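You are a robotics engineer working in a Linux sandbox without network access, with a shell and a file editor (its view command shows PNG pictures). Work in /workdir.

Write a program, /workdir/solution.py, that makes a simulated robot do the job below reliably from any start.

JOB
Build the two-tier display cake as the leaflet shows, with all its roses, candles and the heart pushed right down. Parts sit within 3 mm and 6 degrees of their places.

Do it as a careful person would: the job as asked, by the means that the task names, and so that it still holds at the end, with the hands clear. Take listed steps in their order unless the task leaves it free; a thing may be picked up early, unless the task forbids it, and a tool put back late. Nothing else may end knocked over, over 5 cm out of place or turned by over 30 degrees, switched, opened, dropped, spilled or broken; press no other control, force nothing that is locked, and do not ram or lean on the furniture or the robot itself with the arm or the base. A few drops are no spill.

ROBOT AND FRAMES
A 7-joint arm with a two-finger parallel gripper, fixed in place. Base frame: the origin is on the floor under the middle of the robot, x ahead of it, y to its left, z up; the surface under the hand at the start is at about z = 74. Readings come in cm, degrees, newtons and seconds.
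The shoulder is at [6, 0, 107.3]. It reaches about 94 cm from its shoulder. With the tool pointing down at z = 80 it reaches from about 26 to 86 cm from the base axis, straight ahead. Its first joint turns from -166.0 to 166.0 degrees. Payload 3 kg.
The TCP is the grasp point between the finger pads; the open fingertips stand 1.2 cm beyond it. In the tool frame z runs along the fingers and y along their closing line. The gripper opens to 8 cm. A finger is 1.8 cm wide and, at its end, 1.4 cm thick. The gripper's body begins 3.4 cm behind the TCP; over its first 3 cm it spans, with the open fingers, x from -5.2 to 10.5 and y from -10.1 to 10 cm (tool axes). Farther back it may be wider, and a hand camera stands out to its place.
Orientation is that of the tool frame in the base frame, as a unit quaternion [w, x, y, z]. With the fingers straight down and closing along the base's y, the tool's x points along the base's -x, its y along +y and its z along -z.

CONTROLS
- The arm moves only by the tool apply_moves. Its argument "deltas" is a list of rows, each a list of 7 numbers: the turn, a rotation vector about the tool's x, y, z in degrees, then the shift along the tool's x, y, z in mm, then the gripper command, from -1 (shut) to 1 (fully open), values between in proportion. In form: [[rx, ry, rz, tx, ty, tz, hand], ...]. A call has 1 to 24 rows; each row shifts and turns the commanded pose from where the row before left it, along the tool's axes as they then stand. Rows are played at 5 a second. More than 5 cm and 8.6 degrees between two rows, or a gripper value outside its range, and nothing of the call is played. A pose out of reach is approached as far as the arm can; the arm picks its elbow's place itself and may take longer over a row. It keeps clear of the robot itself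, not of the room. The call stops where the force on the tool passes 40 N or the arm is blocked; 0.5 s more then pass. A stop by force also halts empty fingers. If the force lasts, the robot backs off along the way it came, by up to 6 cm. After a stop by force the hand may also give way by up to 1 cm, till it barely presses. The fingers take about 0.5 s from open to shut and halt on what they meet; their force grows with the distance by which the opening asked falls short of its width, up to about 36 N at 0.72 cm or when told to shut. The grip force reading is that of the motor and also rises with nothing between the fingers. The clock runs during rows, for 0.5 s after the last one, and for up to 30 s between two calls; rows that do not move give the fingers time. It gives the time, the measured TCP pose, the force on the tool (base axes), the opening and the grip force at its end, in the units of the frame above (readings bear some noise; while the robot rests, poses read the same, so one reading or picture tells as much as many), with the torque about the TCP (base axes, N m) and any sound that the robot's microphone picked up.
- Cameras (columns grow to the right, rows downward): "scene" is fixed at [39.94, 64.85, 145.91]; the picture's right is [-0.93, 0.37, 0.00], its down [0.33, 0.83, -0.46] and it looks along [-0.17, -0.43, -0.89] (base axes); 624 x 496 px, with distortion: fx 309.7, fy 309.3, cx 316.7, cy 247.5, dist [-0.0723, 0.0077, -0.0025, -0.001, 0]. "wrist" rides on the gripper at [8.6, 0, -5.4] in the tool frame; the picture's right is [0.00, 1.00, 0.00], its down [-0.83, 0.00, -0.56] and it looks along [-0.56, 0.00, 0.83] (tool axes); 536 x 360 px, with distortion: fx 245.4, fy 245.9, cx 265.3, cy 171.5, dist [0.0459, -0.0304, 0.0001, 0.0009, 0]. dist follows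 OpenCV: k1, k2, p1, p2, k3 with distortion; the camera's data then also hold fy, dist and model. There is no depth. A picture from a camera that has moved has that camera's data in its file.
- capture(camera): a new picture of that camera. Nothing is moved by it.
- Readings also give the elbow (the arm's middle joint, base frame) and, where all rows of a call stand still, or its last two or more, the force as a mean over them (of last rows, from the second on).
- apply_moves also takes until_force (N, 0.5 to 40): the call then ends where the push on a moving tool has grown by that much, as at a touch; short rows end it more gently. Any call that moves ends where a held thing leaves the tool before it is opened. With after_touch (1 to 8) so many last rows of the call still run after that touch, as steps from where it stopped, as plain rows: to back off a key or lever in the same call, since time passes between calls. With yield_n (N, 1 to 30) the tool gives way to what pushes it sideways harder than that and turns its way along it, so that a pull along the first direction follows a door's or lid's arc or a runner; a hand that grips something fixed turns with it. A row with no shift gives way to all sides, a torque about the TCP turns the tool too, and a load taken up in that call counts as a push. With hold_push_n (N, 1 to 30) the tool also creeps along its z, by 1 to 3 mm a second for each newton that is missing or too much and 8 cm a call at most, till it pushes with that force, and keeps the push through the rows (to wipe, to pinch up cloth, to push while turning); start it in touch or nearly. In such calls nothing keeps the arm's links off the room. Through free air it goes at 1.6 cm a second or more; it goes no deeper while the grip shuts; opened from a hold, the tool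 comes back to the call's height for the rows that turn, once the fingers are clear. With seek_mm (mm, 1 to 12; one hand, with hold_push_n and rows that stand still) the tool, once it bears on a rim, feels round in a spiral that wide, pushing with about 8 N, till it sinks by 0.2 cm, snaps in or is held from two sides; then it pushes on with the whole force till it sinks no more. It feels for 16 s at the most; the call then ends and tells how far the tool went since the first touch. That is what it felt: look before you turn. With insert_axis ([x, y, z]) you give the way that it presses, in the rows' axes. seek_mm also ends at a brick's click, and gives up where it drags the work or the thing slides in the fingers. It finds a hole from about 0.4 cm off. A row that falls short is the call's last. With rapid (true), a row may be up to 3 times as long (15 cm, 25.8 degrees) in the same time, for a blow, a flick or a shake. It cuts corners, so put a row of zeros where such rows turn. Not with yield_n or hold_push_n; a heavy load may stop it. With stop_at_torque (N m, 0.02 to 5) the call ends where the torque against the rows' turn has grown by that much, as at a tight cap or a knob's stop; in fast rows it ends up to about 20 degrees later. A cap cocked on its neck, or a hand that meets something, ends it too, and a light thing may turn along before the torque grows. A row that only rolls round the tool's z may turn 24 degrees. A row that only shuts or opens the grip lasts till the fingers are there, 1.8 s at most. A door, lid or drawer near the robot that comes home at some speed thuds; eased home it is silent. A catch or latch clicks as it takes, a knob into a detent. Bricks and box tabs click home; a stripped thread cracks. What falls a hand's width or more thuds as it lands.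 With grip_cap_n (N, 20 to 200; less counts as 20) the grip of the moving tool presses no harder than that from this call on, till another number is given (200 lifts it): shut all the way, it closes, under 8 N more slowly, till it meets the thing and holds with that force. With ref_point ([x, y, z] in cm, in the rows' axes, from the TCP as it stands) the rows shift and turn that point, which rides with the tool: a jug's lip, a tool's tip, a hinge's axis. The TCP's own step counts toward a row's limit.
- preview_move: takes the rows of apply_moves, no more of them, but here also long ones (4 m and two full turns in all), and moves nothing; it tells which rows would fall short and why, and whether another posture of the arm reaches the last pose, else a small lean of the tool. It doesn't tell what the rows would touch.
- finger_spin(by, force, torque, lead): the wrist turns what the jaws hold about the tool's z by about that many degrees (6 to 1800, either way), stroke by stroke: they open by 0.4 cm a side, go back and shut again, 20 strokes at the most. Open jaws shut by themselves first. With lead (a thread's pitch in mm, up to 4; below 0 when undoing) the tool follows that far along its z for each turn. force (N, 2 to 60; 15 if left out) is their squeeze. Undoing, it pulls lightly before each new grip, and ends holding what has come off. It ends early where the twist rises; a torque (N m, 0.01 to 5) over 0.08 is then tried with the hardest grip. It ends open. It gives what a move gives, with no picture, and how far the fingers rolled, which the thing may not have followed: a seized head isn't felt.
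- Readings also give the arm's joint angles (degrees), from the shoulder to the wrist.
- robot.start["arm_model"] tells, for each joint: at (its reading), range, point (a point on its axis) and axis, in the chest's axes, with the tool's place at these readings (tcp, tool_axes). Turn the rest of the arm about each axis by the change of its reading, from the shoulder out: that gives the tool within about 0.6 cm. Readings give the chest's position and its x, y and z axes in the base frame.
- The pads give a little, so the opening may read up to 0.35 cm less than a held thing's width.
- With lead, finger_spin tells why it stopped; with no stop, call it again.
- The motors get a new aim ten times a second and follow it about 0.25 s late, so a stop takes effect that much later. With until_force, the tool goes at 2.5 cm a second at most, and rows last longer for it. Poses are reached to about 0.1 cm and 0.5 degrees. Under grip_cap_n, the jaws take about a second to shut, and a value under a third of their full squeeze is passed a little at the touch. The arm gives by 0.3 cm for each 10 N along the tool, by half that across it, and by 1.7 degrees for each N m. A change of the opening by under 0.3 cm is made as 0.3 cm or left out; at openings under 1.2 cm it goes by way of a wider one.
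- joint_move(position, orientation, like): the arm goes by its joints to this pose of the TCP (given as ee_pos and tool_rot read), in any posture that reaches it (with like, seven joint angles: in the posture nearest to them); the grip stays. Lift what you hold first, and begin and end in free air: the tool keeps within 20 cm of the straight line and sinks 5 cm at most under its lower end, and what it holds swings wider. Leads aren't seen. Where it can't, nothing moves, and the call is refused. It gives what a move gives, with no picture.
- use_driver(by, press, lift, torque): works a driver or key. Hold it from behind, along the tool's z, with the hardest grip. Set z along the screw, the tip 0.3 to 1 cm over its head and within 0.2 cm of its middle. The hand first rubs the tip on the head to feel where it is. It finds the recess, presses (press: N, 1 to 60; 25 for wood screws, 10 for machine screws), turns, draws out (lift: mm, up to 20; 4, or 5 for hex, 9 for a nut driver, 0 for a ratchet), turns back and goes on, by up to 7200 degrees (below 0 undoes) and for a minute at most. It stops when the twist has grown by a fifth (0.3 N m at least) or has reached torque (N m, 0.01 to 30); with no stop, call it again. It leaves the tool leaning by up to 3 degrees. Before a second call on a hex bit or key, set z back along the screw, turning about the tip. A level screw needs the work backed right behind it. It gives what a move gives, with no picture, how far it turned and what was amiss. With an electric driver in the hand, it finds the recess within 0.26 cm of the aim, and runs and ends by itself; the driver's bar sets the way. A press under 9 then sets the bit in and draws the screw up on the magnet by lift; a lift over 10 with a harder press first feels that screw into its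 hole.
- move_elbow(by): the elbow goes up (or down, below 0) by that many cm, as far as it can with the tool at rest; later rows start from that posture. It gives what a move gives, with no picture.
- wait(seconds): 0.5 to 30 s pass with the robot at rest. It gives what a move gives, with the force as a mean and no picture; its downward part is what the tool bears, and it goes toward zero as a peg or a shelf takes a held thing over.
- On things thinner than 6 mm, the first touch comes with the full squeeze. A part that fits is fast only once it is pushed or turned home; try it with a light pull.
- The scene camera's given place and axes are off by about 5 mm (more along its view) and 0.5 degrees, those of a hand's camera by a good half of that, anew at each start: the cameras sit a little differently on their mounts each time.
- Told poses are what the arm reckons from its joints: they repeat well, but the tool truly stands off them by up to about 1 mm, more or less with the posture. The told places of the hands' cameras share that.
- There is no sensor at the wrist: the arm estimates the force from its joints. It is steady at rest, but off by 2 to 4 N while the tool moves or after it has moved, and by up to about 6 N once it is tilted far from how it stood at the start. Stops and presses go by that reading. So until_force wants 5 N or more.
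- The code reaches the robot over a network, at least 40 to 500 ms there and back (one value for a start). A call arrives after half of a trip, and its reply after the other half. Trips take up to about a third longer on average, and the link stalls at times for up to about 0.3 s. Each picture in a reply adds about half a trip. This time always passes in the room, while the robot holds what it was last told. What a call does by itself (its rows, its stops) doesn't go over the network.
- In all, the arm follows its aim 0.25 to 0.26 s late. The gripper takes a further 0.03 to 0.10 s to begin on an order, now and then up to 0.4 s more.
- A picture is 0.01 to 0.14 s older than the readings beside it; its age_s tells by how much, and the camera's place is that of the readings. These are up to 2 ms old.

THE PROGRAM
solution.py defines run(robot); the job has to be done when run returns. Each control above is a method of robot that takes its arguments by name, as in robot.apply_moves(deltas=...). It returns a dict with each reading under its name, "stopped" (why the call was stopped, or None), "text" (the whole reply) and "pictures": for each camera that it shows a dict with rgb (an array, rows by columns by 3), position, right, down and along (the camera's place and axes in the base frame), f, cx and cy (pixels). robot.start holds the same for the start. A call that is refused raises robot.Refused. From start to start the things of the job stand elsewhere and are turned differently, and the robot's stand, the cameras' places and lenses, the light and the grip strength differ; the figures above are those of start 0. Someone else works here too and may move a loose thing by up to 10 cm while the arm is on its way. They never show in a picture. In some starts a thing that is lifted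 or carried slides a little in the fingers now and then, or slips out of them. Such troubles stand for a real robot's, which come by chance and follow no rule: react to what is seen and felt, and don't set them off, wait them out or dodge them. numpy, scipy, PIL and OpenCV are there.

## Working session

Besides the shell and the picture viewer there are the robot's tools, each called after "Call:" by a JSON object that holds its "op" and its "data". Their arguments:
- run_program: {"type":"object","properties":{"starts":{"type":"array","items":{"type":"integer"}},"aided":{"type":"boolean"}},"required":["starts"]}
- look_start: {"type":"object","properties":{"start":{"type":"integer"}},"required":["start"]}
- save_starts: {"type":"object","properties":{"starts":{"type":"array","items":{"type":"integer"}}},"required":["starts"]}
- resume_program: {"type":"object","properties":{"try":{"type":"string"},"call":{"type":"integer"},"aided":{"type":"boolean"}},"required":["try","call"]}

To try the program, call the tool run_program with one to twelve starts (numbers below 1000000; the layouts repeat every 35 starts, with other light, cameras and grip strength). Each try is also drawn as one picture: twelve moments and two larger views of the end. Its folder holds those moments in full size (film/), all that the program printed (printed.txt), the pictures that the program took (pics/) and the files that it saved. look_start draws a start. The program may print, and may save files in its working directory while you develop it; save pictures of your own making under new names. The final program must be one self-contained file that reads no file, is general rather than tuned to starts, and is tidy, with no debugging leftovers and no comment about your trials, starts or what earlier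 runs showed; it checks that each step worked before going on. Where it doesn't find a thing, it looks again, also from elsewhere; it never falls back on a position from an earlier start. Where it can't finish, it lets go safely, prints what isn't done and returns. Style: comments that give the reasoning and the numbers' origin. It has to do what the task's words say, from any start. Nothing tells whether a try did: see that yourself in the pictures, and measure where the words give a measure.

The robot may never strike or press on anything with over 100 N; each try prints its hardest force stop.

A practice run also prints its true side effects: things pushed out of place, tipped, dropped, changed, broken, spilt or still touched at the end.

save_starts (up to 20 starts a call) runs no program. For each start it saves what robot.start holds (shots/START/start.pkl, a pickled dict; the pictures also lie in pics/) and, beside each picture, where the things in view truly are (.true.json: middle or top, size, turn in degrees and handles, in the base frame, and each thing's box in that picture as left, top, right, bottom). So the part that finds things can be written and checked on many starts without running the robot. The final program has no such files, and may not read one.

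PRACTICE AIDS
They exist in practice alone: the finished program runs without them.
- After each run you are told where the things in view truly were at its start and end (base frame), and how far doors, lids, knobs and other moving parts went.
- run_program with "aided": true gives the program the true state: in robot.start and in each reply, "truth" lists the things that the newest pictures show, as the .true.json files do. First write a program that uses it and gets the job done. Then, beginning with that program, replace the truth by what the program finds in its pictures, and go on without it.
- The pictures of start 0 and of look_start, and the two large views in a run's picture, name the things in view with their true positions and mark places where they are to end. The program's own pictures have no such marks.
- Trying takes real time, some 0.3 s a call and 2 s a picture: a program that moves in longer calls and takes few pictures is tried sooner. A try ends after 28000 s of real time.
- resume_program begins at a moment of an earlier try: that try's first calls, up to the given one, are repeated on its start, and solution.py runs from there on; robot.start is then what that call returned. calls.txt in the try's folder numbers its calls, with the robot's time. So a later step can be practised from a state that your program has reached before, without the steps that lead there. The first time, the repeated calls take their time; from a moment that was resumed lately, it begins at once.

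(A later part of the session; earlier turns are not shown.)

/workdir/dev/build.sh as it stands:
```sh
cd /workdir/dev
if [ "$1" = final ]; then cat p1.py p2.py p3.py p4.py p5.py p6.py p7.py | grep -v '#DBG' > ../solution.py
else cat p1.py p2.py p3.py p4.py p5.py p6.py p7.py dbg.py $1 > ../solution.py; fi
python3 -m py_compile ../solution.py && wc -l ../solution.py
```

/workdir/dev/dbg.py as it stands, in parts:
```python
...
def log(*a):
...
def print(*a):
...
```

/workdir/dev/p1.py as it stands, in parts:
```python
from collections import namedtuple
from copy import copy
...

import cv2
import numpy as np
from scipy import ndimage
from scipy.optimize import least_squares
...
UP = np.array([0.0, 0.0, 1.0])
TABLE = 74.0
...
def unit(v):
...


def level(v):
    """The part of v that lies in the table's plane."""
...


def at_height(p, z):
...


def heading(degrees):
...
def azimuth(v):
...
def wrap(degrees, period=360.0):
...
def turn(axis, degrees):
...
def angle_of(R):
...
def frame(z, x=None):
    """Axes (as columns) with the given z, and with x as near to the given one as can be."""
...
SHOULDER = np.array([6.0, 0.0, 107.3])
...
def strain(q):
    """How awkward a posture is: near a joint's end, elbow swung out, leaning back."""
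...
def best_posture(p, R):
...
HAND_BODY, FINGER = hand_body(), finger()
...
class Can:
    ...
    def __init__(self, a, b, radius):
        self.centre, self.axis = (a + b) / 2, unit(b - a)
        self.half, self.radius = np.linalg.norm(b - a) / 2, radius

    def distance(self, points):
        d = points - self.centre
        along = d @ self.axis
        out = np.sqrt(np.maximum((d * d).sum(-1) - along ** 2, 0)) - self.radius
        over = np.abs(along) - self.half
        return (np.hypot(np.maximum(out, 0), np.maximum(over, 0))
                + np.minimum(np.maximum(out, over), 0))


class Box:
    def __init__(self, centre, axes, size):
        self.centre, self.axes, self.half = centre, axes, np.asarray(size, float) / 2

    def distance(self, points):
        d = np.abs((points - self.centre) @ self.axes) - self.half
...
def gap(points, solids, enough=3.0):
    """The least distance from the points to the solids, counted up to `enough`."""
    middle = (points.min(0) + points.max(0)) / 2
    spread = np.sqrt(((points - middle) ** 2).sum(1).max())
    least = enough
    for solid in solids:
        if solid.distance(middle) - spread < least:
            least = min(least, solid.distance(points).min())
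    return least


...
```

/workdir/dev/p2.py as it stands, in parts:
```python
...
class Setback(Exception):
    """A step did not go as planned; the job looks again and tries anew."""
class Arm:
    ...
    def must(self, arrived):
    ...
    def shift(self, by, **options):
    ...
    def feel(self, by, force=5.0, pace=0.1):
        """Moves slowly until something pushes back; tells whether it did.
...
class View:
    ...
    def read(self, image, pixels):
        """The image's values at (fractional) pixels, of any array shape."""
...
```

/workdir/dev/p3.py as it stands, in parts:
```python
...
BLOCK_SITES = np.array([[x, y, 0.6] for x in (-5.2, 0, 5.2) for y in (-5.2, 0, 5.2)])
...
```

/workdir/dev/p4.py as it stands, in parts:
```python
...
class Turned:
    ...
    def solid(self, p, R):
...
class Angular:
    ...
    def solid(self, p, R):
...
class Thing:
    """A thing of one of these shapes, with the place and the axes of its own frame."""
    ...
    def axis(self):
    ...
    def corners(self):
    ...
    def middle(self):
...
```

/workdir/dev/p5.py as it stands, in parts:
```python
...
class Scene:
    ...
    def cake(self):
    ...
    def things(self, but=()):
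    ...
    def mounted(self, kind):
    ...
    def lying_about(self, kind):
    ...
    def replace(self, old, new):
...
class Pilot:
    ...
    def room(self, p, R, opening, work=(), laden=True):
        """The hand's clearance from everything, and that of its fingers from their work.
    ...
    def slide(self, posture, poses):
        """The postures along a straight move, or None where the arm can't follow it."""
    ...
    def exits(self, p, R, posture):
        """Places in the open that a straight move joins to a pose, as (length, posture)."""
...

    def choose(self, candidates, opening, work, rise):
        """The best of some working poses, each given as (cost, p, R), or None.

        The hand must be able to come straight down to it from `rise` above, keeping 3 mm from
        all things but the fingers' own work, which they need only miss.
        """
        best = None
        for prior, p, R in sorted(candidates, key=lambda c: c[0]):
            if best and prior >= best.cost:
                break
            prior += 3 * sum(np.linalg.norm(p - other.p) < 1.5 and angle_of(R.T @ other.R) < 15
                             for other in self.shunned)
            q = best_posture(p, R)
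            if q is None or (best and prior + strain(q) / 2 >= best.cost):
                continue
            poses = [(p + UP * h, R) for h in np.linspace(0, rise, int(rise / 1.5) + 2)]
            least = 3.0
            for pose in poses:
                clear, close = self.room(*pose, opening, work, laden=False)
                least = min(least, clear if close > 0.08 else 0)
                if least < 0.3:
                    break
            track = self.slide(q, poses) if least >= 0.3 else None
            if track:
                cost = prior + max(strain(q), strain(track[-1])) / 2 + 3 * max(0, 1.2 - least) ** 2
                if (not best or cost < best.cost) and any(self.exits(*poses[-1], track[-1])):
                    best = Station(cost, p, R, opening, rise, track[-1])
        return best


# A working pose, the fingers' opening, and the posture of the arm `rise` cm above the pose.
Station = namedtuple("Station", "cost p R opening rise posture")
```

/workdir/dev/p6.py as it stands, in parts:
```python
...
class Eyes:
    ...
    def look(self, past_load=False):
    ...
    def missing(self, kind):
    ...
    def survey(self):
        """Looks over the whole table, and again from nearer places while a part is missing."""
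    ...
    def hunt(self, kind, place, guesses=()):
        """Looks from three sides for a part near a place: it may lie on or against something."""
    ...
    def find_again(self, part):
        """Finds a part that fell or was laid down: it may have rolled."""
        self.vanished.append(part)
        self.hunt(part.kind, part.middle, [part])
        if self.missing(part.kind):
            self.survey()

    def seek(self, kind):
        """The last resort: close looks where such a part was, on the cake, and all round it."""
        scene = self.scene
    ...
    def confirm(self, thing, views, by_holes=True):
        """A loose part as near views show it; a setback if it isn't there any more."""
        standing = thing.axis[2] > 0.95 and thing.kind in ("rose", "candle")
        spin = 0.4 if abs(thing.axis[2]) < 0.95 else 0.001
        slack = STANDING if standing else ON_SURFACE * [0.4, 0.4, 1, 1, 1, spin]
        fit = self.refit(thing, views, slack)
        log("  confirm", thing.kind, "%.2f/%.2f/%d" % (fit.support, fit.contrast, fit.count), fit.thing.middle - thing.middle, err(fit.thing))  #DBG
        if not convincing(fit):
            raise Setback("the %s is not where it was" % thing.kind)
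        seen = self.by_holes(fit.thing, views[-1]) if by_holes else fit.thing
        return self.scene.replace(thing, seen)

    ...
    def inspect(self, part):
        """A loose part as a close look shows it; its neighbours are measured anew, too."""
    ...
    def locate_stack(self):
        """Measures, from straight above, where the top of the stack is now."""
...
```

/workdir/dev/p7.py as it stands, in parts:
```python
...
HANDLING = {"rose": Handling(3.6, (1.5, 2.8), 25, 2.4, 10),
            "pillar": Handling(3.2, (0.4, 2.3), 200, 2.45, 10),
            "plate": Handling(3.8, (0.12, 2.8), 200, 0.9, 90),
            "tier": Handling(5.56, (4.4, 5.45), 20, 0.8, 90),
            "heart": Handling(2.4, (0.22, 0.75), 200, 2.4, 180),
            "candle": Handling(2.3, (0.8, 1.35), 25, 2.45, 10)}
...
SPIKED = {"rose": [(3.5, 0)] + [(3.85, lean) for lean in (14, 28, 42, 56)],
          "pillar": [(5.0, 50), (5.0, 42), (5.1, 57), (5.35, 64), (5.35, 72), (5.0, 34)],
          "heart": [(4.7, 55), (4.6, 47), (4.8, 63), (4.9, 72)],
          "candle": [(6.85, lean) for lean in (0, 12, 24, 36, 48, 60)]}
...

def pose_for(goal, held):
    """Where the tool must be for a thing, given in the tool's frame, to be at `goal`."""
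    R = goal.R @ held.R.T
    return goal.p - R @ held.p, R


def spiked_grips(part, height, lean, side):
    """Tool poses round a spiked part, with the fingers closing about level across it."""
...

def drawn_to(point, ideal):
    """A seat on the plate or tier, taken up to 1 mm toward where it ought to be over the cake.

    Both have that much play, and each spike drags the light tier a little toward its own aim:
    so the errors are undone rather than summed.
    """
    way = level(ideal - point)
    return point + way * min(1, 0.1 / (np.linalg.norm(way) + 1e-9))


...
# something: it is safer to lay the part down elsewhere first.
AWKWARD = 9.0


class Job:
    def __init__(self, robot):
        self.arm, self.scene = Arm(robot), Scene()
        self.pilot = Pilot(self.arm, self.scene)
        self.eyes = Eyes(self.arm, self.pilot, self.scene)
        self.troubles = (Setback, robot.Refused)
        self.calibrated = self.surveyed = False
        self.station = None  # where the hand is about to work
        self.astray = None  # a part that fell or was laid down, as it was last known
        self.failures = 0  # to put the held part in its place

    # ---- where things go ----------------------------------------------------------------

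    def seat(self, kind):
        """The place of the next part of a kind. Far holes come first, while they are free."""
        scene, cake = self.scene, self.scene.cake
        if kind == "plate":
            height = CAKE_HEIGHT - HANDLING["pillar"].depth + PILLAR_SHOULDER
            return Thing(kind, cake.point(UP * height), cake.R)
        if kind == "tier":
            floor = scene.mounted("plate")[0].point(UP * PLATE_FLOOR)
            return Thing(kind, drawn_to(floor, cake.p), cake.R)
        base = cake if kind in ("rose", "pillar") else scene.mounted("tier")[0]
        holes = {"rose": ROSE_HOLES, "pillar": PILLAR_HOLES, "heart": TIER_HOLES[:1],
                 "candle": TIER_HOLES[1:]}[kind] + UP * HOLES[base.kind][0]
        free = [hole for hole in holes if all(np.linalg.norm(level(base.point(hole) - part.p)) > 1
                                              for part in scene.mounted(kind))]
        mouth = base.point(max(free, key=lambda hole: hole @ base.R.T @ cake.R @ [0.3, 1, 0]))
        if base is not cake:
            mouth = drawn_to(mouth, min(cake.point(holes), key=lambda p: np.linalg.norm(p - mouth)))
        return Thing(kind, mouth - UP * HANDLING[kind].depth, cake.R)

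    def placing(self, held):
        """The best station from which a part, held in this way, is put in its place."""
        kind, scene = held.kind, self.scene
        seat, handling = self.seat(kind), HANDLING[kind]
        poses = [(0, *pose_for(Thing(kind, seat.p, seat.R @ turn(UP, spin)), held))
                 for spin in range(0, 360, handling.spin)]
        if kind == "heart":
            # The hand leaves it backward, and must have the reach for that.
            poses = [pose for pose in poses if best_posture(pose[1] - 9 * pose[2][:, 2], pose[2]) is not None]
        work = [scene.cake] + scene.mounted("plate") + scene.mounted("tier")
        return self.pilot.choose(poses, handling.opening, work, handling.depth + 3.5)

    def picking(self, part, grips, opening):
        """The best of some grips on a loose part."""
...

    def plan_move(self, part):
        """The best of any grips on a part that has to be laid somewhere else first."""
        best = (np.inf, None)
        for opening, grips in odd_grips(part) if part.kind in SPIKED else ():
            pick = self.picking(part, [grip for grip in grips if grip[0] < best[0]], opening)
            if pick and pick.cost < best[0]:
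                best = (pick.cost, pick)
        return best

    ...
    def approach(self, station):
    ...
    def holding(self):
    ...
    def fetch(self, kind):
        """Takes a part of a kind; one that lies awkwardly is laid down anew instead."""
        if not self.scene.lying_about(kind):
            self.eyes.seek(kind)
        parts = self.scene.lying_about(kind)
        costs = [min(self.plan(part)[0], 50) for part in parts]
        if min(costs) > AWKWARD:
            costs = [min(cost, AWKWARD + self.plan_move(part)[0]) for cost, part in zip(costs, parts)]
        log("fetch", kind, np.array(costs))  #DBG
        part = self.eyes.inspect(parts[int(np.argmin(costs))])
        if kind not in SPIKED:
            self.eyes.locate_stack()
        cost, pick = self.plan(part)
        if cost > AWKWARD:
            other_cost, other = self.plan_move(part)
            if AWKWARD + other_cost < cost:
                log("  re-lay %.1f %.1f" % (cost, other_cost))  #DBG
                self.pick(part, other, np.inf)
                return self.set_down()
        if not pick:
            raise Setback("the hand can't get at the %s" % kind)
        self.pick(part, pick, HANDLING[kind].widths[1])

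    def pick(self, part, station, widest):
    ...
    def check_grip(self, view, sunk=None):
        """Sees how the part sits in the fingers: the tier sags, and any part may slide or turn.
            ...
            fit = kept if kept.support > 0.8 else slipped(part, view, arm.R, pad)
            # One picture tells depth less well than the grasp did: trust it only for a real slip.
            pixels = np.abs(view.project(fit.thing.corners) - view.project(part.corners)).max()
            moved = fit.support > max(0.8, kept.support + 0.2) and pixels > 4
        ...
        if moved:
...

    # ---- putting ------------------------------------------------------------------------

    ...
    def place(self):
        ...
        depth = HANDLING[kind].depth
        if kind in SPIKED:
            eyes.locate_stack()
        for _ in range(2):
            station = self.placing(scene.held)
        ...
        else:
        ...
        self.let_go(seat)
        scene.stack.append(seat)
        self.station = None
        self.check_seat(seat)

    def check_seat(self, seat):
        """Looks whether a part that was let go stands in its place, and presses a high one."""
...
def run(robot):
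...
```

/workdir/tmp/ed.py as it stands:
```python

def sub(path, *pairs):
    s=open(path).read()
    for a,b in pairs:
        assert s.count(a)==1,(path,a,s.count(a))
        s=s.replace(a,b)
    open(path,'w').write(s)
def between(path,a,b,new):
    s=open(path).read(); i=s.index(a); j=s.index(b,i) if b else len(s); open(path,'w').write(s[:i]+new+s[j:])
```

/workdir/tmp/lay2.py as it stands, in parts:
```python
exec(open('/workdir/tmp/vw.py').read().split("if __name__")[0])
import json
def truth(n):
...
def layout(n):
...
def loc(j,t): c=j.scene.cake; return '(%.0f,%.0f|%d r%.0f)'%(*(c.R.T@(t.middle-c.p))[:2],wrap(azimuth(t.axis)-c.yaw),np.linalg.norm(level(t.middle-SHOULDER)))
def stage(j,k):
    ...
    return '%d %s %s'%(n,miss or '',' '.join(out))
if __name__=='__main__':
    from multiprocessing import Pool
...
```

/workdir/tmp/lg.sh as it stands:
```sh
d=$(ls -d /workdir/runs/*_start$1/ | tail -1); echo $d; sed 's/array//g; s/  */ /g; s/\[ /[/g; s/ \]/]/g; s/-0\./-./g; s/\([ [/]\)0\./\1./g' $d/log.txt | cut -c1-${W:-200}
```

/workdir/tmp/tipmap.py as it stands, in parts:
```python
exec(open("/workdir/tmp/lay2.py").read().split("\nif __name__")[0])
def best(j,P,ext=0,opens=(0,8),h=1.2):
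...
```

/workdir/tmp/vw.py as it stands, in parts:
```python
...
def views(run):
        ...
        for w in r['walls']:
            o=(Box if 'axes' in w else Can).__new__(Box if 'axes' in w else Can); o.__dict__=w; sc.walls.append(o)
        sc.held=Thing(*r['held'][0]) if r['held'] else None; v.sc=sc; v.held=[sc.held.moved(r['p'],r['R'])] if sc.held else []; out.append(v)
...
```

```bash
cd /workdir; sed -n 1,10p dev/p1.py; cat > tmp/e.py <<'E'
exec(open('tmp/ed.py').read())
between('dev/p5.py','    def choose(self','# A working pose','''    def choose(self, candidates, opening, work, rise, stroke=None):
        """The best of some working poses, each given as (cost, p, R), or None.

        The hand must be able to come straight down to it from `rise` above, keeping 3 mm from
        all things but the fingers' own work, which they need only miss. With a `stroke`, what
        it holds counts as a finger, and it must also be able to go that way and up again.
        """
        best = None
        for prior, p, R in sorted(candidates, key=lambda c: c[0]):
            if best and prior >= best.cost:
                break
            prior += 3 * sum(np.linalg.norm(p - other.p) < 1.5 and angle_of(R.T @ other.R) < 15
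                             for other in self.shunned)
            q = best_posture(p, R)
            if q is None or (best and prior + strain(q) / 2 >= best.cost):
                continue
            poses = [(p + UP * h, R) for h in np.linspace(0, rise, int(rise / 1.5) + 2)]
            onward = [] if stroke is None else ([(p + stroke * t, R) for t in (0.25, 0.5, 0.75)]
                                                + [(above + stroke, R) for above, _ in poses])
            least = 3.0
            for number, pose in enumerate(poses + onward):
                clear, close = self.room(*pose, opening, work, laden=bool(onward))
                least = min(least, clear if close > 0.08 or number >= len(poses) else 0)
                if least < 0.3:
                    break
            track = least >= 0.3 and self.slide(q, onward) is not None and self.slide(q, poses)
            if track:
                cost = prior + max(strain(q), strain(track[-1])) / 2 + 3 * max(0, 1.2 - least) ** 2
                if (not best or cost < best.cost) and any(self.exits(*poses[-1], track[-1])):
                    best = Station(cost, p, R, opening, rise, track[-1])
        return best


''')
sub('dev/p6.py',('spin = 0.4 if abs(thing.axis[2]) < 0.95 else 0.001','spin = 0.4 if abs(thing.axis[2]) < 0.95 or thing.kind == "block" else 0.001'))
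sub('dev/p7.py',('''def drawn_to(point''','''def pushes(part, solids):
    """Straight pushes with a thin stick on a part that lies: (start, stroke, the part then).

    The stick starts 1 cm off. The point that it pushes follows it, and the part turns about that
    point like any body that slides with its weight borne some 2.8 cm from its centre.
    """
    centre, contacts = PUSHES[part.kind]
    along = heading(azimuth(part.axis))
    least = min(gap(part.corners, solids) - 0.05, 0.4)
    for (height, off, bearing), side in product(contacts, (1, -1)):
        contact = at_height(part.point(UP * height) + side * off * np.cross(UP, along), TABLE + 0.3)
        way, moved = turn(UP, -side * bearing) @ along, part
        if gap(np.array([contact - way]), solids) < 0.55:
            continue
        for length in np.arange(0.5, 7.1, 0.5):
            point = contact + way * (length - 0.5)
            lever = level(point - moved.point(UP * centre))
            by = np.degrees(0.5 * np.cross(lever, way)[2] / (2.8 ** 2 + lever @ lever))
            moved = moved.moved(0.5 * way, turn(UP, by), point)
            if gap(moved.corners, solids) < least or angle_of(moved.R @ part.R.T) > 36:
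                break
            if length in (1.5, 3, 5, 7):
                yield contact - way, way * (length + 1), moved


def drawn_to(point'''),
('''def pose_for(goal''','''# How they are pushed where they lie: the distance of the centre of mass from the tip, and the
# places for the stick (from the tip, off the axis) with the angle of the push to the axis.
PUSHES = {"rose": (3.3, [(3.3, 1.55, 90), (4.4, 0, 180), (2.2, 0.65, 0)]),
          "pillar": (4.6, [(4.6, 1.1, 90), (1.3, 0.75, 90), (7.2, 1.35, 90), (2.2, 0.92, 0),
                           (7.72, 0.85, 180)]),
          "heart": (7.3, [(6.2, 0.47, 90), (8.67, 2.0, 90), (3.6, 0.47, 90), (6.5, 0.65, 0),
                          (9.5, 0, 180)]),
          "candle": (5.4, [(5.4, 0.8, 90), (7.9, 0.8, 90), (2.35, 0.65, 0)])}


def pose_for(goal'''),
('''AWKWARD = 9.0
''','''AWKWARD = 9.0
# Likewise, a part that can only be taken at more than this cost is first raked out into the open.
HEMMED_IN = 5.0
'''),
('''        if kind == "plate":
            height = CAKE''','''        if self.borrowed(kind):
            sites = [site for block in scene.lying_about("block") for site in block.point(BLOCK_SITES)]
            others = [solid for thing in scene.loose if thing.kind != "block" for solid in thing.solids]
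            sites.sort(key=lambda site: -round(gap(site[None] + 3 * UP, others, 6)))
            return Thing(kind, sites[0]) if sites else None
        if kind == "plate":
            height = CAKE'''),
('''    def seat(self, kind):''','''    def borrowed(self, kind):
        """A candle that is in the hand before its turn serves as a rake; it goes back in the block."""
        return kind == "candle" and not self.scene.mounted("heart")

    def seat(self, kind):'''),
('''        poses = [(0, *pose_for(Thing(kind, seat.p''','''        if not seat:
            return None
        poses = [(0, *pose_for(Thing(kind, seat.p'''),
('''scene.mounted("plate") + scene.mounted("tier")
''','''scene.mounted("plate") + scene.mounted("tier") + scene.lying_about("block")
'''),
('''    def plan_move(self, part):
        """The best of any grips on a part that has to be laid somewhere else first."""
        best = (np.inf, None)
''','''    def plan_move(self, part, limit=np.inf):
        """The best of any grips on a part that has to be laid somewhere else first."""
        best = (limit, None)
'''),
('''            if AWKWARD + other_cost < cost:
''','''            if min(cost - AWKWARD, other_cost) > HEMMED_IN and self.rake(part):
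                return
            if AWKWARD + other_cost < cost:
'''),
('''    # ---- putting ---''','''    # ---- raking -------------------------------------------------------------------------

    def rake(self, part):
        """Pushes a part out of a corner with a candle's spike, which reaches 6 cm below the fingers.

        The hand is too wide for the gap behind the cake, and its fingers too short for the far
        end of the table. Tells whether it took a candle, which is then still in the hand.
        """
        arm, scene, kind = self.arm, self.scene, part.kind
        if kind not in SPIKED or part.corners[:, 2].min() > TABLE + 0.4 or self.rakings >= 6:
            return False
        height, opening = SPIKED["candle"][0][0], HANDLING["candle"].opening
        picks = [(self.picking(candle, spiked_grips(candle, height, 0, 1), opening), candle)
                 for candle in scene.lying_about("candle") if candle.axis[2] > 0.95]
        picks = sorted((pick for pick in picks if pick[0]), key=lambda pick: pick[0].cost)
        if not picks:
            return False
        self.rakings += 1
        self.pick(self.eyes.inspect(picks[0][1]), picks[0][0], HANDLING["candle"].widths[1])
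        for _ in range(8):
            push = self.plan_push(part)
            if not push:
                break
            station, stroke, outcome = push
            self.approach(station)
            view = self.eyes.look(past_load=True)
            if not self.holding():
                raise Setback("the candle slipped out")
            self.check_grip(self.eyes.look())
            part = self.eyes.confirm(part, [view])
            # Down to 0.3 cm over the table, however far the candle may have slid in the fingers.
            down = (scene.held.moved(arm.p, arm.R).p[2] - TABLE - 0.3) * UP
            arm.must(not arm.feel(-down, force=8, pace=0.3))
            scene.loose.remove(part)
            self.astray, self.station = outcome, None
            arm.feel(stroke, force=8, pace=0.3)
            arm.shift(-0.4 * unit(stroke), pace=0.3)
            arm.shift(station.rise * UP, pace=1.0)
            self.astray = None
            part = self.eyes.find_again(outcome)
            log("  raked %.1f cm" % np.linalg.norm(stroke), part and (part.middle - outcome.middle, round(wrap(azimuth(part.axis) - azimuth(outcome.axis))), scene.cake.R.T @ (part.middle - scene.cake.p)))  #DBG
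            if not part or self.plan_move(part, HEMMED_IN - 1)[1]:
                break
        return True

    def plan_push(self, part):
        """The first of a short row of pushes after which a part is easily gripped, or None."""
        scene = self.scene
        solids, tried, queue = scene.solids([part]), set(), [(0, 0, 0, part, None)]
        scene.loose.remove(part)
        try:
            while queue and len(tried) < 900:
                _, _, count, state, first = heapq.heappop(queue)
                if first and self.plan_move(state, HEMMED_IN - 2)[1]:
                    log("  push plan", count, len(tried), scene.cake.R.T @ (state.middle - scene.cake.p))  #DBG
                    return first
                for start, stroke, outcome in pushes(state, solids):
                    cell = (*np.round(outcome.middle[:2] / 1.2), round(azimuth(outcome.axis) / 15))
                    station = cell not in tried and (first or self.raking(part, start, stroke))
                    if station:
                        tried.add(cell)
                        # Promising are places far from tall things, and well within reach.
                        promise = (gap(outcome.middle[None] + 4 * UP, solids, 10)
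                                   - max(0, np.linalg.norm(level(outcome.middle - SHOULDER)) - 72) / 2)
                        heapq.heappush(queue, (count - promise, len(tried), count + 1, outcome,
                                               first or (station, stroke, outcome)))
        finally:
            scene.loose.append(part)
        return None

    def raking(self, part, start, stroke):
        """The best station from which the held candle's tip makes a stroke."""
        poses = [(abs(lean) / 12 + abs(roll) / 8, start - R @ self.scene.held.p, R)
                 for around in range(0, 360, 15) for lean in (0, 9, -9, 18, -18, 27)
                 for roll in (0, 14, -14) if abs(lean) + abs(roll) < 35
                 for R in [frame(-UP, heading(around)) @ turn([0, 1, 0], lean) @ turn([1, 0, 0], roll)]]
        return self.pilot.choose(poses, self.arm.width, [part], 4.0, stroke)

    # ---- putting ---'''),
('''        self.failures = 0  # to put the held part in its place
''','''        self.failures = 0  # to put the held part in its place
        self.rakings = 0
'''),
('''        if kind in SPIKED:
            eyes.locate_stack()
''','''        if self.borrowed(kind):
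            for block in scene.lying_about("block"):
                eyes.inspect(block)
        elif kind in SPIKED:
            eyes.locate_stack()
'''),
('''        scene.stack.append(seat)
        self.station = None
        self.check_seat(seat)
''','''        self.station = None
        if self.borrowed(kind):
            scene.loose.append(eyes.confirm(seat, [eyes.look()]))
        else:
            scene.stack.append(seat)
            self.check_seat(seat)
'''))
sub('dev/p6.py',('''        self.vanished.append(part)
        self.hunt(part.kind, part.middle, [part])
        if self.missing(part.kind):
            self.survey()
''','''        self.vanished.append(part)
        self.hunt(part.kind, part.middle, [part])
        if self.missing(part.kind):
            self.survey()
        return min(self.scene.lying_about(part.kind), default=None,
                   key=lambda thing: np.linalg.norm(thing.middle - part.middle))
'''))
s=open('dev/p1.py').read(); s=s.replace('from collections import','import heapq\nfrom collections import',1).replace('\n\nimport cv2','\nfrom itertools import product\n\nimport cv2',1); open('dev/p1.py','w').write(s)
E
python3 tmp/e.py; sed -n 1,12p dev/p1.py; bash dev/build.sh; cat > tmp/rk.py <<'E'
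exec(open("/workdir/tmp/lay2.py").read().split("\nif __name__")[0])
def go(a):
    n,k,xy=a; j=layout(n); stage(j,k); sc=j.scene; c=sc.cake; t0=time.time(); out=[]
    part=min(sc.lying_about(k),key=lambda t:np.linalg.norm((c.R.T@(t.middle-c.p))[:2]-xy))
    sc.held=Thing('candle',np.array([0,0,7.2]),turn([1,0,0],180)); j.arm.width=1.05
    global log; log=lambda *a:out.append(str(a[1:3]))
    for i in range(6):
        P=j.plan_push(part)
        if not P: out.append('NONE'); break
        part=sc.replace(part,P[2]); out.append('%.1f %s'%(P[0].cost,loc(j,part)))
        if j.plan_move(part,4)[1]: break
    return '%d %s %.0fs '%(n,k,time.time()-t0)+' '.join(out)
if __name__=='__main__':
    from multiprocessing import Pool
    with Pool(2) as P:
        for r in P.imap(go,[(1,'pillar',(4,15)),(4,'pillar',(-8,16)),(5,'pillar',(-27,24)),(5,'heart',(32,17)),(7,'pillar',(-27,20)),(7,'pillar',(-6,16)),(15,'pillar',(5,15)),(16,'pillar',(-6,16)),(17,'pillar',(-17,3)),(22,'pillar',(-3,16)),(23,'pillar',(-2,16)),(24,'heart',(8,16)),(25,'pillar',(2,16)),(27,'pillar',(-2,16)),(34,'heart',(20,11))]): print(r,flush=True)
E
time OMP_NUM_THREADS=1 timeout 570 python3 tmp/rk.py
```

```text
from collections import namedtuple
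from copy import copy
from functools import cached_property

import cv2
import numpy as np
from scipy import ndimage
from scipy.optimize import least_squares
from scipy.spatial.transform import Rotation

import heapq
from collections import namedtuple
from copy import copy
from functools import cached_property
from itertools import product

import cv2
import numpy as np
from scipy import ndimage
from scipy.optimize import least_squares
from scipy.spatial.transform import Rotation

2484 ../solution.py
1 pillar 14s (1, 31) 0.0 (5,15|-163 r73)
4 pillar 13s (1, 15) 0.3 (-7,15|-121 r68)
5 pillar 8s (1, 27) 1.5 (-32,22|-71 r86)
5 heart 6s (2, 36) 2.3 (31,14|-1 r85)
7 pillar 11s (1, 102) 2.3 (-28,13|-4 r81)
7 pillar 415s (6, 554) 0.4 (-9,16|-86 r80) (5, 286) 1.6 (-9,11|-112 r76) (4, 181) 1.0 (-12,8|-138 r72) (3, 18) 3.1 (-13,6|-132 r71) (2, 17) 3.7 (-15,3|-106 r68)
15 pillar 14s (2, 61) 0.8 (9,14|-27 r80)
16 pillar 104s (4, 237) 0.0 (-4,16|141 r82) (3, 70) 2.5 (-0,14|161 r79) (2, 30) 2.0 (6,14|-166 r78) (1, 15) 0.0 (11,14|174 r78)
17 pillar 30s (1, 9) 3.1 (-23,3|-12 r71)
22 pillar 27s (1, 58) 0.0 (-8,15|166 r74)
23 pillar 76s (3, 163) 0.4 (-1,16|129 r74) (2, 41) 0.4 (1,15|139 r72) (1, 25) 0.0 (2,16|110 r72)
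24 heart 51s (3, 83) 0.2 (8,15|0 r73) (2, 47) 0.0 (12,14|25 r73) (1, 18) 0.0 (13,13|40 r72)
25 pillar 21s (2, 19) 1.2 (1,17|29 r74) (1, 12) 0.0 (-5,15|-3 r73)
27 pillar 127s (6, 145) 0.0 (-5,16|-106 r81) (5, 111) 1.8 (-7,12|-132 r77) (4, 54) 0.6 (-9,11|-145 r75) (3, 32) 0.1 (-12,7|-119 r72) (2, 23) 0.0 (-15,4|-145 r69)
34 heart 126s (3, 817) 2.4 (22,12|56 r87) (3, 193) 2.3 (21,13|77 r86) (1, 9) 2.5 (22,12|87 r87)
real	9m23.636s
user	16m59.573s
sys	0m0.971s
```

```bash
cd /workdir; cat > tmp/pf.py <<'E'
exec(open("/workdir/tmp/lay2.py").read().split("\nif __name__")[0])
import cProfile,pstats
j=layout(7); stage(j,'pillar'); sc=j.scene; c=sc.cake
part=min(sc.lying_about('pillar'),key=lambda t:np.linalg.norm((c.R.T@(t.middle-c.p))[:2]-(-6,16)))
print(len(HAND_BODY),len(FINGER),len(sc.solids()))
part=part.moved(-c.R[:,1]*3-c.R[:,0]*2)
cProfile.run('print(j.plan_move(part,3))','/tmp/pf'); pstats.Stats('/tmp/pf').sort_stats('cumtime').print_stats(14)
E
OMP_NUM_THREADS=1 python3 tmp/pf.py | grep -v "^$" | cut -c1-130
```

```text
1310 166 60
(3, None)
Sun Dec 27 20:20:42 2026    /tmp/pf
         992296 function calls (992295 primitive calls) in 1.702 seconds
   Ordered by: cumulative time
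   List reduced from 121 to 14 due to restriction <14>
   ncalls  tottime  percall  cumtime  percall filename:lineno(function)
        1    0.000    0.000    1.702    1.702 {built-in method builtins.exec}
        1    0.000    0.000    1.702    1.702 <string>:1(<module>)
        1    0.001    0.001    1.702    1.702 <string>:1991(plan_move)
       49    0.000    0.000    1.366    0.028 <string>:1966(picking)
       49    0.008    0.000    1.342    0.027 <string>:1240(choose)
      392    0.012    0.000    1.130    0.003 <string>:1088(room)
     1470    0.036    0.000    1.129    0.001 <string>:277(gap)
    37162    0.658    0.000    0.899    0.000 <string>:259(distance)
    64008    0.379    0.000    0.379    0.000 {method 'reduce' of 'numpy.ufunc' objects}
       50    0.001    0.000    0.335    0.007 <string>:1765(odd_grips)
    39662    0.013    0.000    0.267    0.000 {method 'sum' of 'numpy.ndarray' objects}
      638    0.002    0.000    0.196    0.000 <string>:191(best_posture)
```

```bash
cd /workdir; cat > tmp/e.py <<'E'
exec(open('tmp/ed.py').read())
sub('dev/p1.py',('np.sqrt(np.maximum((d * d).sum(-1) - along ** 2, 0))','np.sqrt(np.maximum((d * d) @ np.ones(3) - along ** 2, 0))'),
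('''    for solid in solids:
        if solid.distance(middle) - spread < least:
''','''    for solid in solids:
        if (dist(solid.centre, middle) - solid.size - spread < least
                and solid.distance(middle) - spread < least):
'''),
('''        self.half, self.radius = np.linalg.norm(b - a) / 2, radius
''','''        self.half, self.radius = np.linalg.norm(b - a) / 2, radius
        self.size = np.hypot(self.half, radius)
'''),
('''np.asarray(size, float) / 2
''','''np.asarray(size, float) / 2
        self.size = np.linalg.norm(self.half)
'''),('from itertools import product\n','from itertools import product\nfrom math import dist\n'))
sub('dev/p5.py',('''        best = None
        for prior, p, R in sorted(candidates''','''        best, tall = None, [solid for solid in self.scene.solids() if solid.size > 3.4]
        for prior, p, R in sorted(candidates'''),
('''                break
            prior += 3''','''                break
            # A rough test first, for speed: a few points of the hand against the big things.
            if gap(HAND_BODY[::11] @ R.T + p, tall, 0.3) < 0.3:
                continue
            prior += 3'''))
sub('dev/p7.py',('(count - promise,','(2 * count - promise,'))
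sub('tmp/vw.py',("o.__dict__=w;","o.__dict__=dict(w,size=999);"))
E
python3 tmp/e.py; bash dev/build.sh; OMP_NUM_THREADS=1 python3 tmp/pf.py | grep -v "^$" | cut -c1-130 | sed -n '4p;9,14p'
```

```text
2491 ../solution.py
         682240 function calls (682239 primitive calls) in 0.523 seconds
        1    0.000    0.000    0.523    0.523 <string>:1(<module>)
        1    0.001    0.001    0.523    0.523 <string>:1998(plan_move)
       50    0.001    0.000    0.351    0.007 <string>:1772(odd_grips)
       48    0.017    0.000    0.195    0.004 <string>:1757(level_grips)
       49    0.001    0.000    0.171    0.003 <string>:1973(picking)
```

Call:
{"op": "run_program", "data": {"starts": [7,5,27], "aided": true}}

```text
start 7: the program ran to its end; ended at 1570 s after 804 calls; force stops 0; side effects: none; picture: runs/038_start7/film.png
truly, at the start (base frame, cm): cake pillar middle [49.1, 76.2, 75.1], turned 40.0 degrees; sugar rose middle [66.2, 19.8, 76.7], turned -23.0 degrees; cake pillar middle [25.8, 28.9, 75.1], turned 102.0 degrees; sugar rose middle [71.0, 17.8, 76.7], turned -23.0 degrees; cake pillar middle [37.9, 37.9, 75.1], turned -130.0 degrees; sugar rose middle [75.8, 15.8, 76.7], turned -23.0 degrees; cake pillar middle [61.3, 58.4, 75.1], turned -41.0 degrees; sugar rose middle [68.2, 24.6, 76.7], turned -23.0 degrees; separator plate middle [31.3, 70.0, 77.6], turned -38.0 degrees; top tier middle [50.6, 63.0, 76.7], turned -45.0 degrees; heart topper middle [53.3, 13.2, 74.6], turned -179.0 degrees; cake candle middle [73.0, 22.6, 78.9], turned -23.0 degrees; cake candle middle [77.8, 20.6, 78.9], turned -23.0 degrees; cake candle middle [70.2, 29.4, 78.9], turned -23.0 degrees; cake candle middle [75.0, 27.4, 78.9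], turned -23.0 degrees; display cake middle [54.2, 42.9, 78.1], turned -45.0 degrees
truly, at the end (base frame, cm): cake pillar middle [54.2, 36.5, 83.9], turned -33.0 degrees; sugar rose middle [48.6, 48.2, 81.9], turned 9.0 degrees; sugar rose middle [59.6, 37.2, 81.9], turned -179.0 degrees; cake pillar middle [48.0, 42.7, 83.9], turned -81.0 degrees; sugar rose middle [48.6, 37.2, 81.9], turned -7.0 degrees; separator plate middle [54.2, 42.7, 87.8], turned 136.0 degrees; top tier middle [54.1, 42.6, 90.3], turned 134.0 degrees; heart topper middle [54.1, 42.6, 95.5], turned 133.0 degrees; cake candle middle [50.6, 42.7, 95.0], turned -44.0 degrees; cake candle middle [54.1, 39.2, 95.0], turned -138.0 degrees; cake candle middle [57.4, 42.6, 95.0], turned 123.0 degrees; cake candle middle [54.2, 46.1, 95.0], turned -118.0 degrees; display cake middle [54.1, 42.7, 78.1], turned -45.0 degrees; pillar block middle [30.5, 53.8, 75.5], turned -45.0 degrees; decoration block middle [72.9, 22.8, 75.5], turned -22.0 degrees
The cake is built. | 2x the pillar is not where it was.
VERDICT ro3 0.07 t0 | pi2 0.07 t0 | pl1 0.06 t0 y1 | ti1 0.12 t0 y-1 | he1 0.11 t0 y-2 | ca4 0.17 t0

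start 5: the program ran to its end; ended at 1154 s after 611 calls; force stops 0; side effects: none; picture: runs/038_start5/film.png
truly, at the start (base frame, cm): cake pillar middle [49.3, 29.0, 75.1], turned -95.0 degrees; sugar rose middle [56.9, -25.8, 76.7], turned -93.0 degrees; cake pillar middle [68.8, 9.9, 75.1], turned 77.0 degrees; sugar rose middle [56.6, -31.0, 76.7], turned -93.0 degrees; cake pillar middle [66.5, 14.1, 75.1], turned 98.0 degrees; sugar rose middle [56.3, -36.2, 76.7], turned -93.0 degrees; cake pillar middle [90.3, 19.2, 75.1], turned -70.0 degrees; sugar rose middle [62.1, -26.0, 76.7], turned -93.0 degrees; separator plate middle [71.4, 25.0, 77.6], turned -83.0 degrees; top tier middle [81.2, 9.0, 76.7], turned -89.0 degrees; heart topper middle [84.4, -40.2, 74.6], turned -22.0 degrees; cake candle middle [61.8, -31.2, 78.9], turned -93.0 degrees; cake candle middle [61.5, -36.4, 78.9], turned -93.0 degrees; cake candle middle [67.3, -26.3, 78.9], turned -93.0 degrees; cake candle middle [67.0, -31.5, 78.9], turned -93.0 degrees; decoration block middle [61.8, -31.2, 75.5], turned -93.0 degrees
truly, at the end (base frame, cm): cake pillar middle [73.0, -12.4, 83.9], turned 144.0 degrees; cake pillar middle [64.2, -12.4, 83.9], turned 116.0 degrees; sugar rose middle [68.6, -15.8, 81.9], turned 117.0 degrees; sugar rose middle [68.6, -0.2, 81.9], turned 107.0 degrees; cake pillar middle [64.2, -3.6, 83.9], turned 37.0 degrees; sugar rose middle [60.9, -8.0, 81.9], turned 137.0 degrees; separator plate middle [68.7, -8.1, 87.8], turned 179.0 degrees; top tier middle [68.8, -8.1, 90.3], turned 88.0 degrees; heart topper middle [68.8, -8.1, 95.5], turned 91.0 degrees; cake candle middle [66.3, -10.4, 95.0], turned -82.0 degrees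; cake candle middle [71.1, -10.6, 95.0], turned -134.0 degrees; cake candle middle [71.2, -5.8, 95.0], turned -154.0 degrees; cake candle middle [66.5, -5.6, 95.0], turned 57.0 degrees; display cake middle [68.6, -8.0, 78.1], turned -90.0 degrees; decoration block middle [61.8, -31.2, 75.5], turned -93.0 degrees; pillar block middle [58.1, 20.1, 75.5], turned -90.0 degrees
The cake is built.
VERDICT ro3 0.10 t0 | pi3 0.03 t0 | pl1 0.13 t0 y-1 | ti1 0.22 t0 y-2 | he1 0.21 t0 y1 | ca4 0.28 t0

start 27: the program ran to its end; ended at 1366 s after 656 calls; force stops 0; side effects: none; picture: runs/038_start27/film.png
truly, at the start (base frame, cm): cake pillar middle [44.2, 51.5, 75.1], turned -156.0 degrees; sugar rose middle [59.4, 16.3, 76.7], turned -43.0 degrees; cake pillar middle [29.2, 40.6, 75.1], turned -160.0 degrees; sugar rose middle [63.1, 12.7, 76.7], turned -43.0 degrees; cake pillar middle [42.5, 21.1, 75.1], turned -49.0 degrees; sugar rose middle [66.9, 9.1, 76.7], turned -43.0 degrees; cake pillar middle [67.5, 51.5, 75.1], turned -61.0 degrees; sugar rose middle [62.9, 20.1, 76.7], turned -43.0 degrees; separator plate middle [38.9, 65.2, 77.6], turned -44.0 degrees; top tier middle [55.2, 61.1, 76.7], turned -45.0 degrees; heart topper middle [80.1, 5.1, 74.6], turned 33.0 degrees; cake candle middle [66.7, 16.5, 78.9], turned -43.0 degrees; cake candle middle [70.5, 12.9, 78.9], turned -43.0 degrees; cake candle middle [66.5, 23.8, 78.9], turned -43.0 degrees; cake candle middle [70.3, 20.3, 78.9], turned -43.0 degrees; display cake middle [57.7, 39.3, 78.1], turned -45.0 degrees
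truly, at the end (base frame, cm): cake pillar middle [57.8, 33.1, 83.9], turned -164.0 degrees; sugar rose middle [63.3, 33.8, 81.9], turned 151.0 degrees; sugar rose middle [52.2, 44.8, 81.9], turned 12.0 degrees; cake pillar middle [51.6, 39.3, 83.9], turned 44.0 degrees; sugar rose middle [52.2, 33.8, 81.9], turned 151.0 degrees; separator plate middle [57.9, 39.3, 87.8], turned -135.0 degrees; top tier middle [57.9, 39.3, 90.3], turned 134.0 degrees; heart topper middle [57.9, 39.3, 95.5], turned 135.0 degrees; cake candle middle [61.3, 39.2, 95.0], turned 150.0 degrees; cake candle middle [57.9, 42.7, 95.0], turned -98.0 degrees; cake candle middle [54.5, 39.3, 95.0], turned -19.0 degrees; display cake middle [57.7, 39.3, 78.1], turned -45.0 degrees; decoration block middle [66.8, 16.4, 75.5], turned -43.0 degrees; pillar block middle [34.0, 50.3, 75.5], turned -45.0 degrees
The cake is built.
VERDICT ro3 0.05 t0 | pi2 0.06 t0 | pl1 0.15 t0 y-0 | ti1 0.16 t0 y-1 | he1 0.15 t0 y-0 | ca3 0.20 t0
```

```bash
cd /workdir; for n in 7 5 27; do bash tmp/lg.sh $n | grep -E "raked|push plan|SETBACK|re-lay|SLIP|felt|!" | cut -c1-150; echo; done; bash tmp/lg.sh 7 | grep -B3 SETBACK | cut -c1-150; OMP_NUM_THREADS=1 python3 tmp/acc2.py 038_start5 038_start7 038_start27;  bash tmp/lg.sh 5 | awk '/fetch plate/{f=1} f' | grep -E "stack|lowered|in hand|seated" | cut -c1-170
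```

```text
 18/ 65 in hand kept .67 wide .92 px 4.3 SLIP tip [-.55 .04 .28] ang 3.0 | was e[.06 -.06 -.] t0/1 fit e[-.39 -.06 .28] t3/1
 23/ 95 in hand kept .48 wide .86 px 9.7 SLIP tip [-.27 .01 -.14] ang 1.0 | was e[.17 .05 .24] t0/1 fit e[-.13 .05 .11] t1/1
 31/140 SETBACK the pillar is not where it was
 47/221 push plan 2 311 [-30.07 19.32 1.1]
 52/240 raked 8.0 cm (([3.08, -4.68, .02]), 29, ([-27.56, 21.49, 1.11]))
 52/240 push plan 2 350 [-30.43 20.66 1.11]
 57/255 raked 8.0 cm (([2.09, -5.4 , .01]), 32, ([-27.93, 21.79, 1.12]))
 57/255 push plan 2 286 [-29.47 19.58 1.12]
 62/268 raked 4.0 cm (([.09, .13, .03]), -7, ([-28.44, 20.64, 1.15]))
 62/268 push plan 2 468 [-29.74 17.4 1.15]
 67/281 raked 4.0 cm (([-.72, .26, -.07]), -5, ([-31.27, 18.21, 1.08]))
 71/302 re-lay inf 3.5
 83/376 push plan 6 542 [-17.07 -1.06 1.08]
 88/391 raked 4.0 cm (([-.12, .12, .03]), 0, ([-9.04, 15.96, 1.11]))
 88/391 push plan 4 172 [-14.39 2.75 1.11]
 93/406 raked 4.0 cm (([-.11, .12, -.01]), -1, ([-9.45, 13.21, 1.11]))
 93/406 push plan 4 125 [-14.66 1.22 1.11]
 98/422 raked 6.0 cm (([.07, .17, .03]), -5, ([-11.05, 9.19, 1.14]))
 98/422 push plan 3 32 [-16.6 2.1 1.14]
103/436 raked 2.5 cm (([-.04, . , -.11]), 0, ([-10.6 , 8.62, 1.03]))
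103/436 push plan 3 38 [-16.96 -1.06 1.03]
108/452 raked 4.0 cm (([.1 , -.11, .08]), 4, ([-12.46, 6.71, 1.1]))
108/452 push plan 2 19 [-16.22 -1.37 1.1]
110/456 SETBACK the pillar is not where it was
116/493 push plan 2 18 [-16.15 -1.37 1.1]
121/508 raked 6.0 cm (([.11, -.19, .02]), 0, ([-14.27, 2.71, 1.13]))
121/508 push plan 1 11 [-15.95 -1.42 1.13]
126/521 raked 6.0 cm (([-.06, .15, -.07]), 0, ([-16.1 , -1.35, 1.05]))
156/698 felt -.22: .84 tip [.2 -.04 -.26] | was e[-.09 -.07 .06] t1/0 fit e[.3 -.08 -.19] t3/0
171/790 in hand kept .63 wide .99 px 43.0 SLIP tip [-.22 . 1.54] ang 1.4 | was e[.07 .02 -1.49] t0/1 fit e[-.04 .02 .05] t1/1

 35/160 re-lay inf 2.0
 46/223 re-lay inf 2.9
 75/393 push plan 2 63 [31.16 10.3 .59]
 80/408 raked 4.0 cm (([-.47, -.45, .13]), 10, ([31.56, 12.21, .72]))
 84/427 re-lay inf 2.1

 40/189 re-lay inf 1.1
 53/266 push plan 4 200 [13.1 13.93 1.11]
 58/281 raked 4.0 cm (([.05, -.38, .01]), 2, ([-.12, 15.03, 1.12]))
 58/281 push plan 4 381 [13.35 10.8 1.12]
 63/294 raked 2.5 cm (([.01, -.02, -.07]), -3, ([1.06, 15.88, 1.05]))
 63/294 push plan 3 135 [14.44 13.48 1.05]
 68/309 raked 4.0 cm (([-.31, .07, .05]), 0, ([1.74, 14.61, 1.1]))
 68/309 push plan 2 38 [14.16 13.21 1.1]
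 73/323 raked 8.0 cm (([-.25, -.12, .06]), -3, ([7.85, 13.63, 1.15]))
 73/323 push plan 1 24 [14.02 12.61 1.15]
 78/337 raked 8.0 cm (([.32, .37, -.04]), 3, ([13.98, 13.1 , 1.12]))
 82/357 re-lay inf .8

 30/137 confirm pillar .98/.68/131 [-. . -.] e[-.11 .07 -.01] t90/90 y0.3
 30/137 pick cost .3 lean 50 tilt 40 camz .64
 31/140 confirm pillar .06/-.01/178 [.17 .26 .] e[4.26 -3.38 -.01] t90/90 y76.6
 31/140 SETBACK the pillar is not where it was
--
108/452 push plan 2 19 [-16.22 -1.37 1.1]
110/456 in hand kept .53 wide .57 px 4.3 tip [.03 .01 .12] ang .2 | was e[-.16 .03 -.02] t16/16 fit e[-.14 .02 .1] t16/16
110/456 confirm pillar .00/.00/0 [. . .] e[.06 .09 .] t89/90 y-179.8
110/456 SETBACK the pillar is not where it was
038_start5
  1 cake 1 [0. 0. 0.]
  66 plate 10 [ 0.  0.  0.  0.  0. -1.]
  72 tier 11 [ 0.   0.   0.   0.   0.  -1.   0.1  0.   0. ]
  93 heart 12 [ 0.   0.   0.   0.  -0.1 -1.   0.2 -0.1 -1. ]
  98 candle 13 [ 0.   0.   0.   0.1 -0.1 -1.   0.2 -0.1 -1. ]
  108 candle 15 [ 0.   0.   0.   0.1 -0.1 -1.   0.1  0.  -2. ]
  113 candle 16 [ 0.   0.   0.   0.1 -0.1 -1.   0.2 -0.1 -2. ]
038_start7
  1 cake 1 [0. 0. 0.]
  19 rose 3 [ 0.  -0.1  0. ]
  24 rose 4 [-0.1 -0.2  0. ]
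  140 plate 10 [-0.1 -0.2  0.   0.   0.   1. ]
  146 tier 11 [-0.1 -0.2  0.   0.   0.   1.   0.  -0.1  0. ]
  151 heart 12 [-0.1 -0.2  0.   0.   0.   1.  -0.1 -0.1  0. ]
  156 heart 12 [-0.1 -0.2  0.   0.   0.   1.  -0.1 -0.1  1. ]
  157 candle 13 [-0.1 -0.2  0.   0.   0.   1.   0.1 -0.2  0. ]
  162 candle 14 [-0.1 -0.2  0.   0.   0.   1.   0.1 -0.1  0. ]
  167 candle 15 [-0.1 -0.2  0.   0.1  0.   1.   0.  -0.1  0. ]
  172 candle 16 [-0.1 -0.2  0.   0.1  0.   1.   0.  -0.1 -1. ]
038_start27
  1 cake 1 [0. 0. 0.]
  99 plate 10 [0.  0.  0.  0.2 0.  0. ]
  105 tier 11 [ 0.   0.   0.   0.2  0.   0.   0.1 -0.1  0. ]
  115 candle 13 [ 0.   0.   0.   0.2  0.   0.   0.2 -0.1  0. ]
  125 candle 15 [ 0.   0.   0.   0.2  0.   0.   0.2  0.  -1. ]
 62/319 stack 4 [-.03 .02] turn -.11 res .04
 64/332 in hand kept .98 wide .98 px 2.2 tip [.05 .02 -.02] ang .5 | was e[-.01 .01 -.02] t1/0 y-.4 fit e[.04 .03 -.05] t0/0 y-.1
 65/336 in hand kept .95 wide .95 px 2.3 tip [.04 -.02 .01] ang .3 | was e[-.1 -.01 -.02] t0/1 y-.2 fit e[-.06 -.03 -.] t0/1 y0.0
 65/341 lowered [-. .] True first .00 high .00 [.3 -3. -.4] w 2.48
 66/344 seated .94/.63/155 [-.09 .05 .02] askew 1.2 | seat e[.05 -.01 .03] t0/0 y0.6
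 68/348 stack 1 [-.06 -.03] turn .00 res .00
 70/360 in hand .84/98 [.02 -.02 .08] ang 1.4 w 4.75 | was e[-.01 .05 .01] t0/2 y-.8 fit e[. .03 .08] t1/2 y-.6
 71/368 in hand .81/98 [-.02 .03 -.1] ang 1.1 w 4.72 | was e[-.06 -.06 .15] t0/1 y-.4 fit e[-.08 -.02 .05] t1/1 y0.3
 71/373 lowered [. .] True first .00 high .00 [-.9 -2.7 -.6] w 4.72
 72/376 seated .86/.23/123 [.02 -.08 .05] askew .5 | seat e[-.05 -.01 .08] t0/0 y-.4
 77/398 in hand kept 1.00 wide 1.00 px 1.4 tip [-.04 .04 -.03] ang .1 | was e[.05 -.03 .1] t26/26 fit e[.02 .01 .07] t26/26
 82/414 in hand kept .95 wide .95 px 1.0 tip [-.03 -.02 .03] ang .2 | was e[.02 .04 .05] t0/0 fit e[.01 .03 .08] t0/0
 82/421 lowered [-. .] True first -.02 high -.03 [-.9 -.5 .2] w 1.05
 91/468 stack 3 [.02 .04] turn .01 res .01
 92/472 in hand kept .98 wide .98 px 2.1 tip [-.06 .06 -.02] ang .5 | was e[.09 -.03 -.02] t0/0 y-2.6 fit e[.04 -. -.05] t0/0 y-2.6
 92/479 lowered [. .] True first -.11 high -.13 [.6 -.5 .] w .42
 93/482 seated .94/.79/131 [.12 -.11 -.05] askew 2.5 | seat e[-.15 .09 -.02] t0/0 y-2.4
 96/500 stack 2 [.15 -.06] turn -.97 res .03
 97/504 in hand kept .91 wide .91 px 1.9 tip [. .02 .04] ang .3 | was e[-.1 -.02 -.01] t0/0 fit e[-.09 .02 .03] t0/0
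 97/511 lowered [. .] True first .04 high .03 [-.6 -2. -.9] w 1.05
 98/514 seated .94/.58/64 [. -.06 .01] askew .6 | seat e[.03 .08 .03] t0/0
101/533 stack 2 [-.05 .01] turn .20 res .01
102/537 in hand kept .91 wide .91 px 1.7 tip [-.01 -.02 .05] ang .2 | was e[.04 -.02 -.01] t0/0 fit e[.04 -.03 .04] t0/0
102/543 lowered [. .] True first .04 high .04 [.7 .8 -.5] w 1.05
103/546 seated .91/.65/44 [.07 -.04 .02] askew 1.4 | seat e[-.02 -.01 .03] t0/0
106/564 stack 2 [.03 -.02] turn -.85 res .03
107/568 in hand kept .98 wide .98 px 1.0 tip [.01 .02 -.02] ang .2 | was e[.01 .01 .02] t0/0 fit e[. .02 -.] t0/0
107/575 lowered [. .] True first -.01 high -.01 [-1.8 -1.1 -1.6] w 1.05
108/578 seated .97/.66/86 [-.01 .04 -.02] askew .7 | seat e[.09 -.02 .03] t0/0
111/595 stack 1 [-.04 .05] turn .00 res .00
112/597 in hand kept .99 wide .99 px 1.1 tip [.03 . .03] ang .2 | was e[-.09 -.02 -.03] t0/0 fit e[-.06 -.02 -.] t0/0
112/604 lowered [-. .] True first .00 high -.01 [.7 -.7 1.] w 1.05
113/607 seated .86/.64/43 [.03 .02 -.05] askew .4 | seat e[-.09 -.01 .03] t0/0
```

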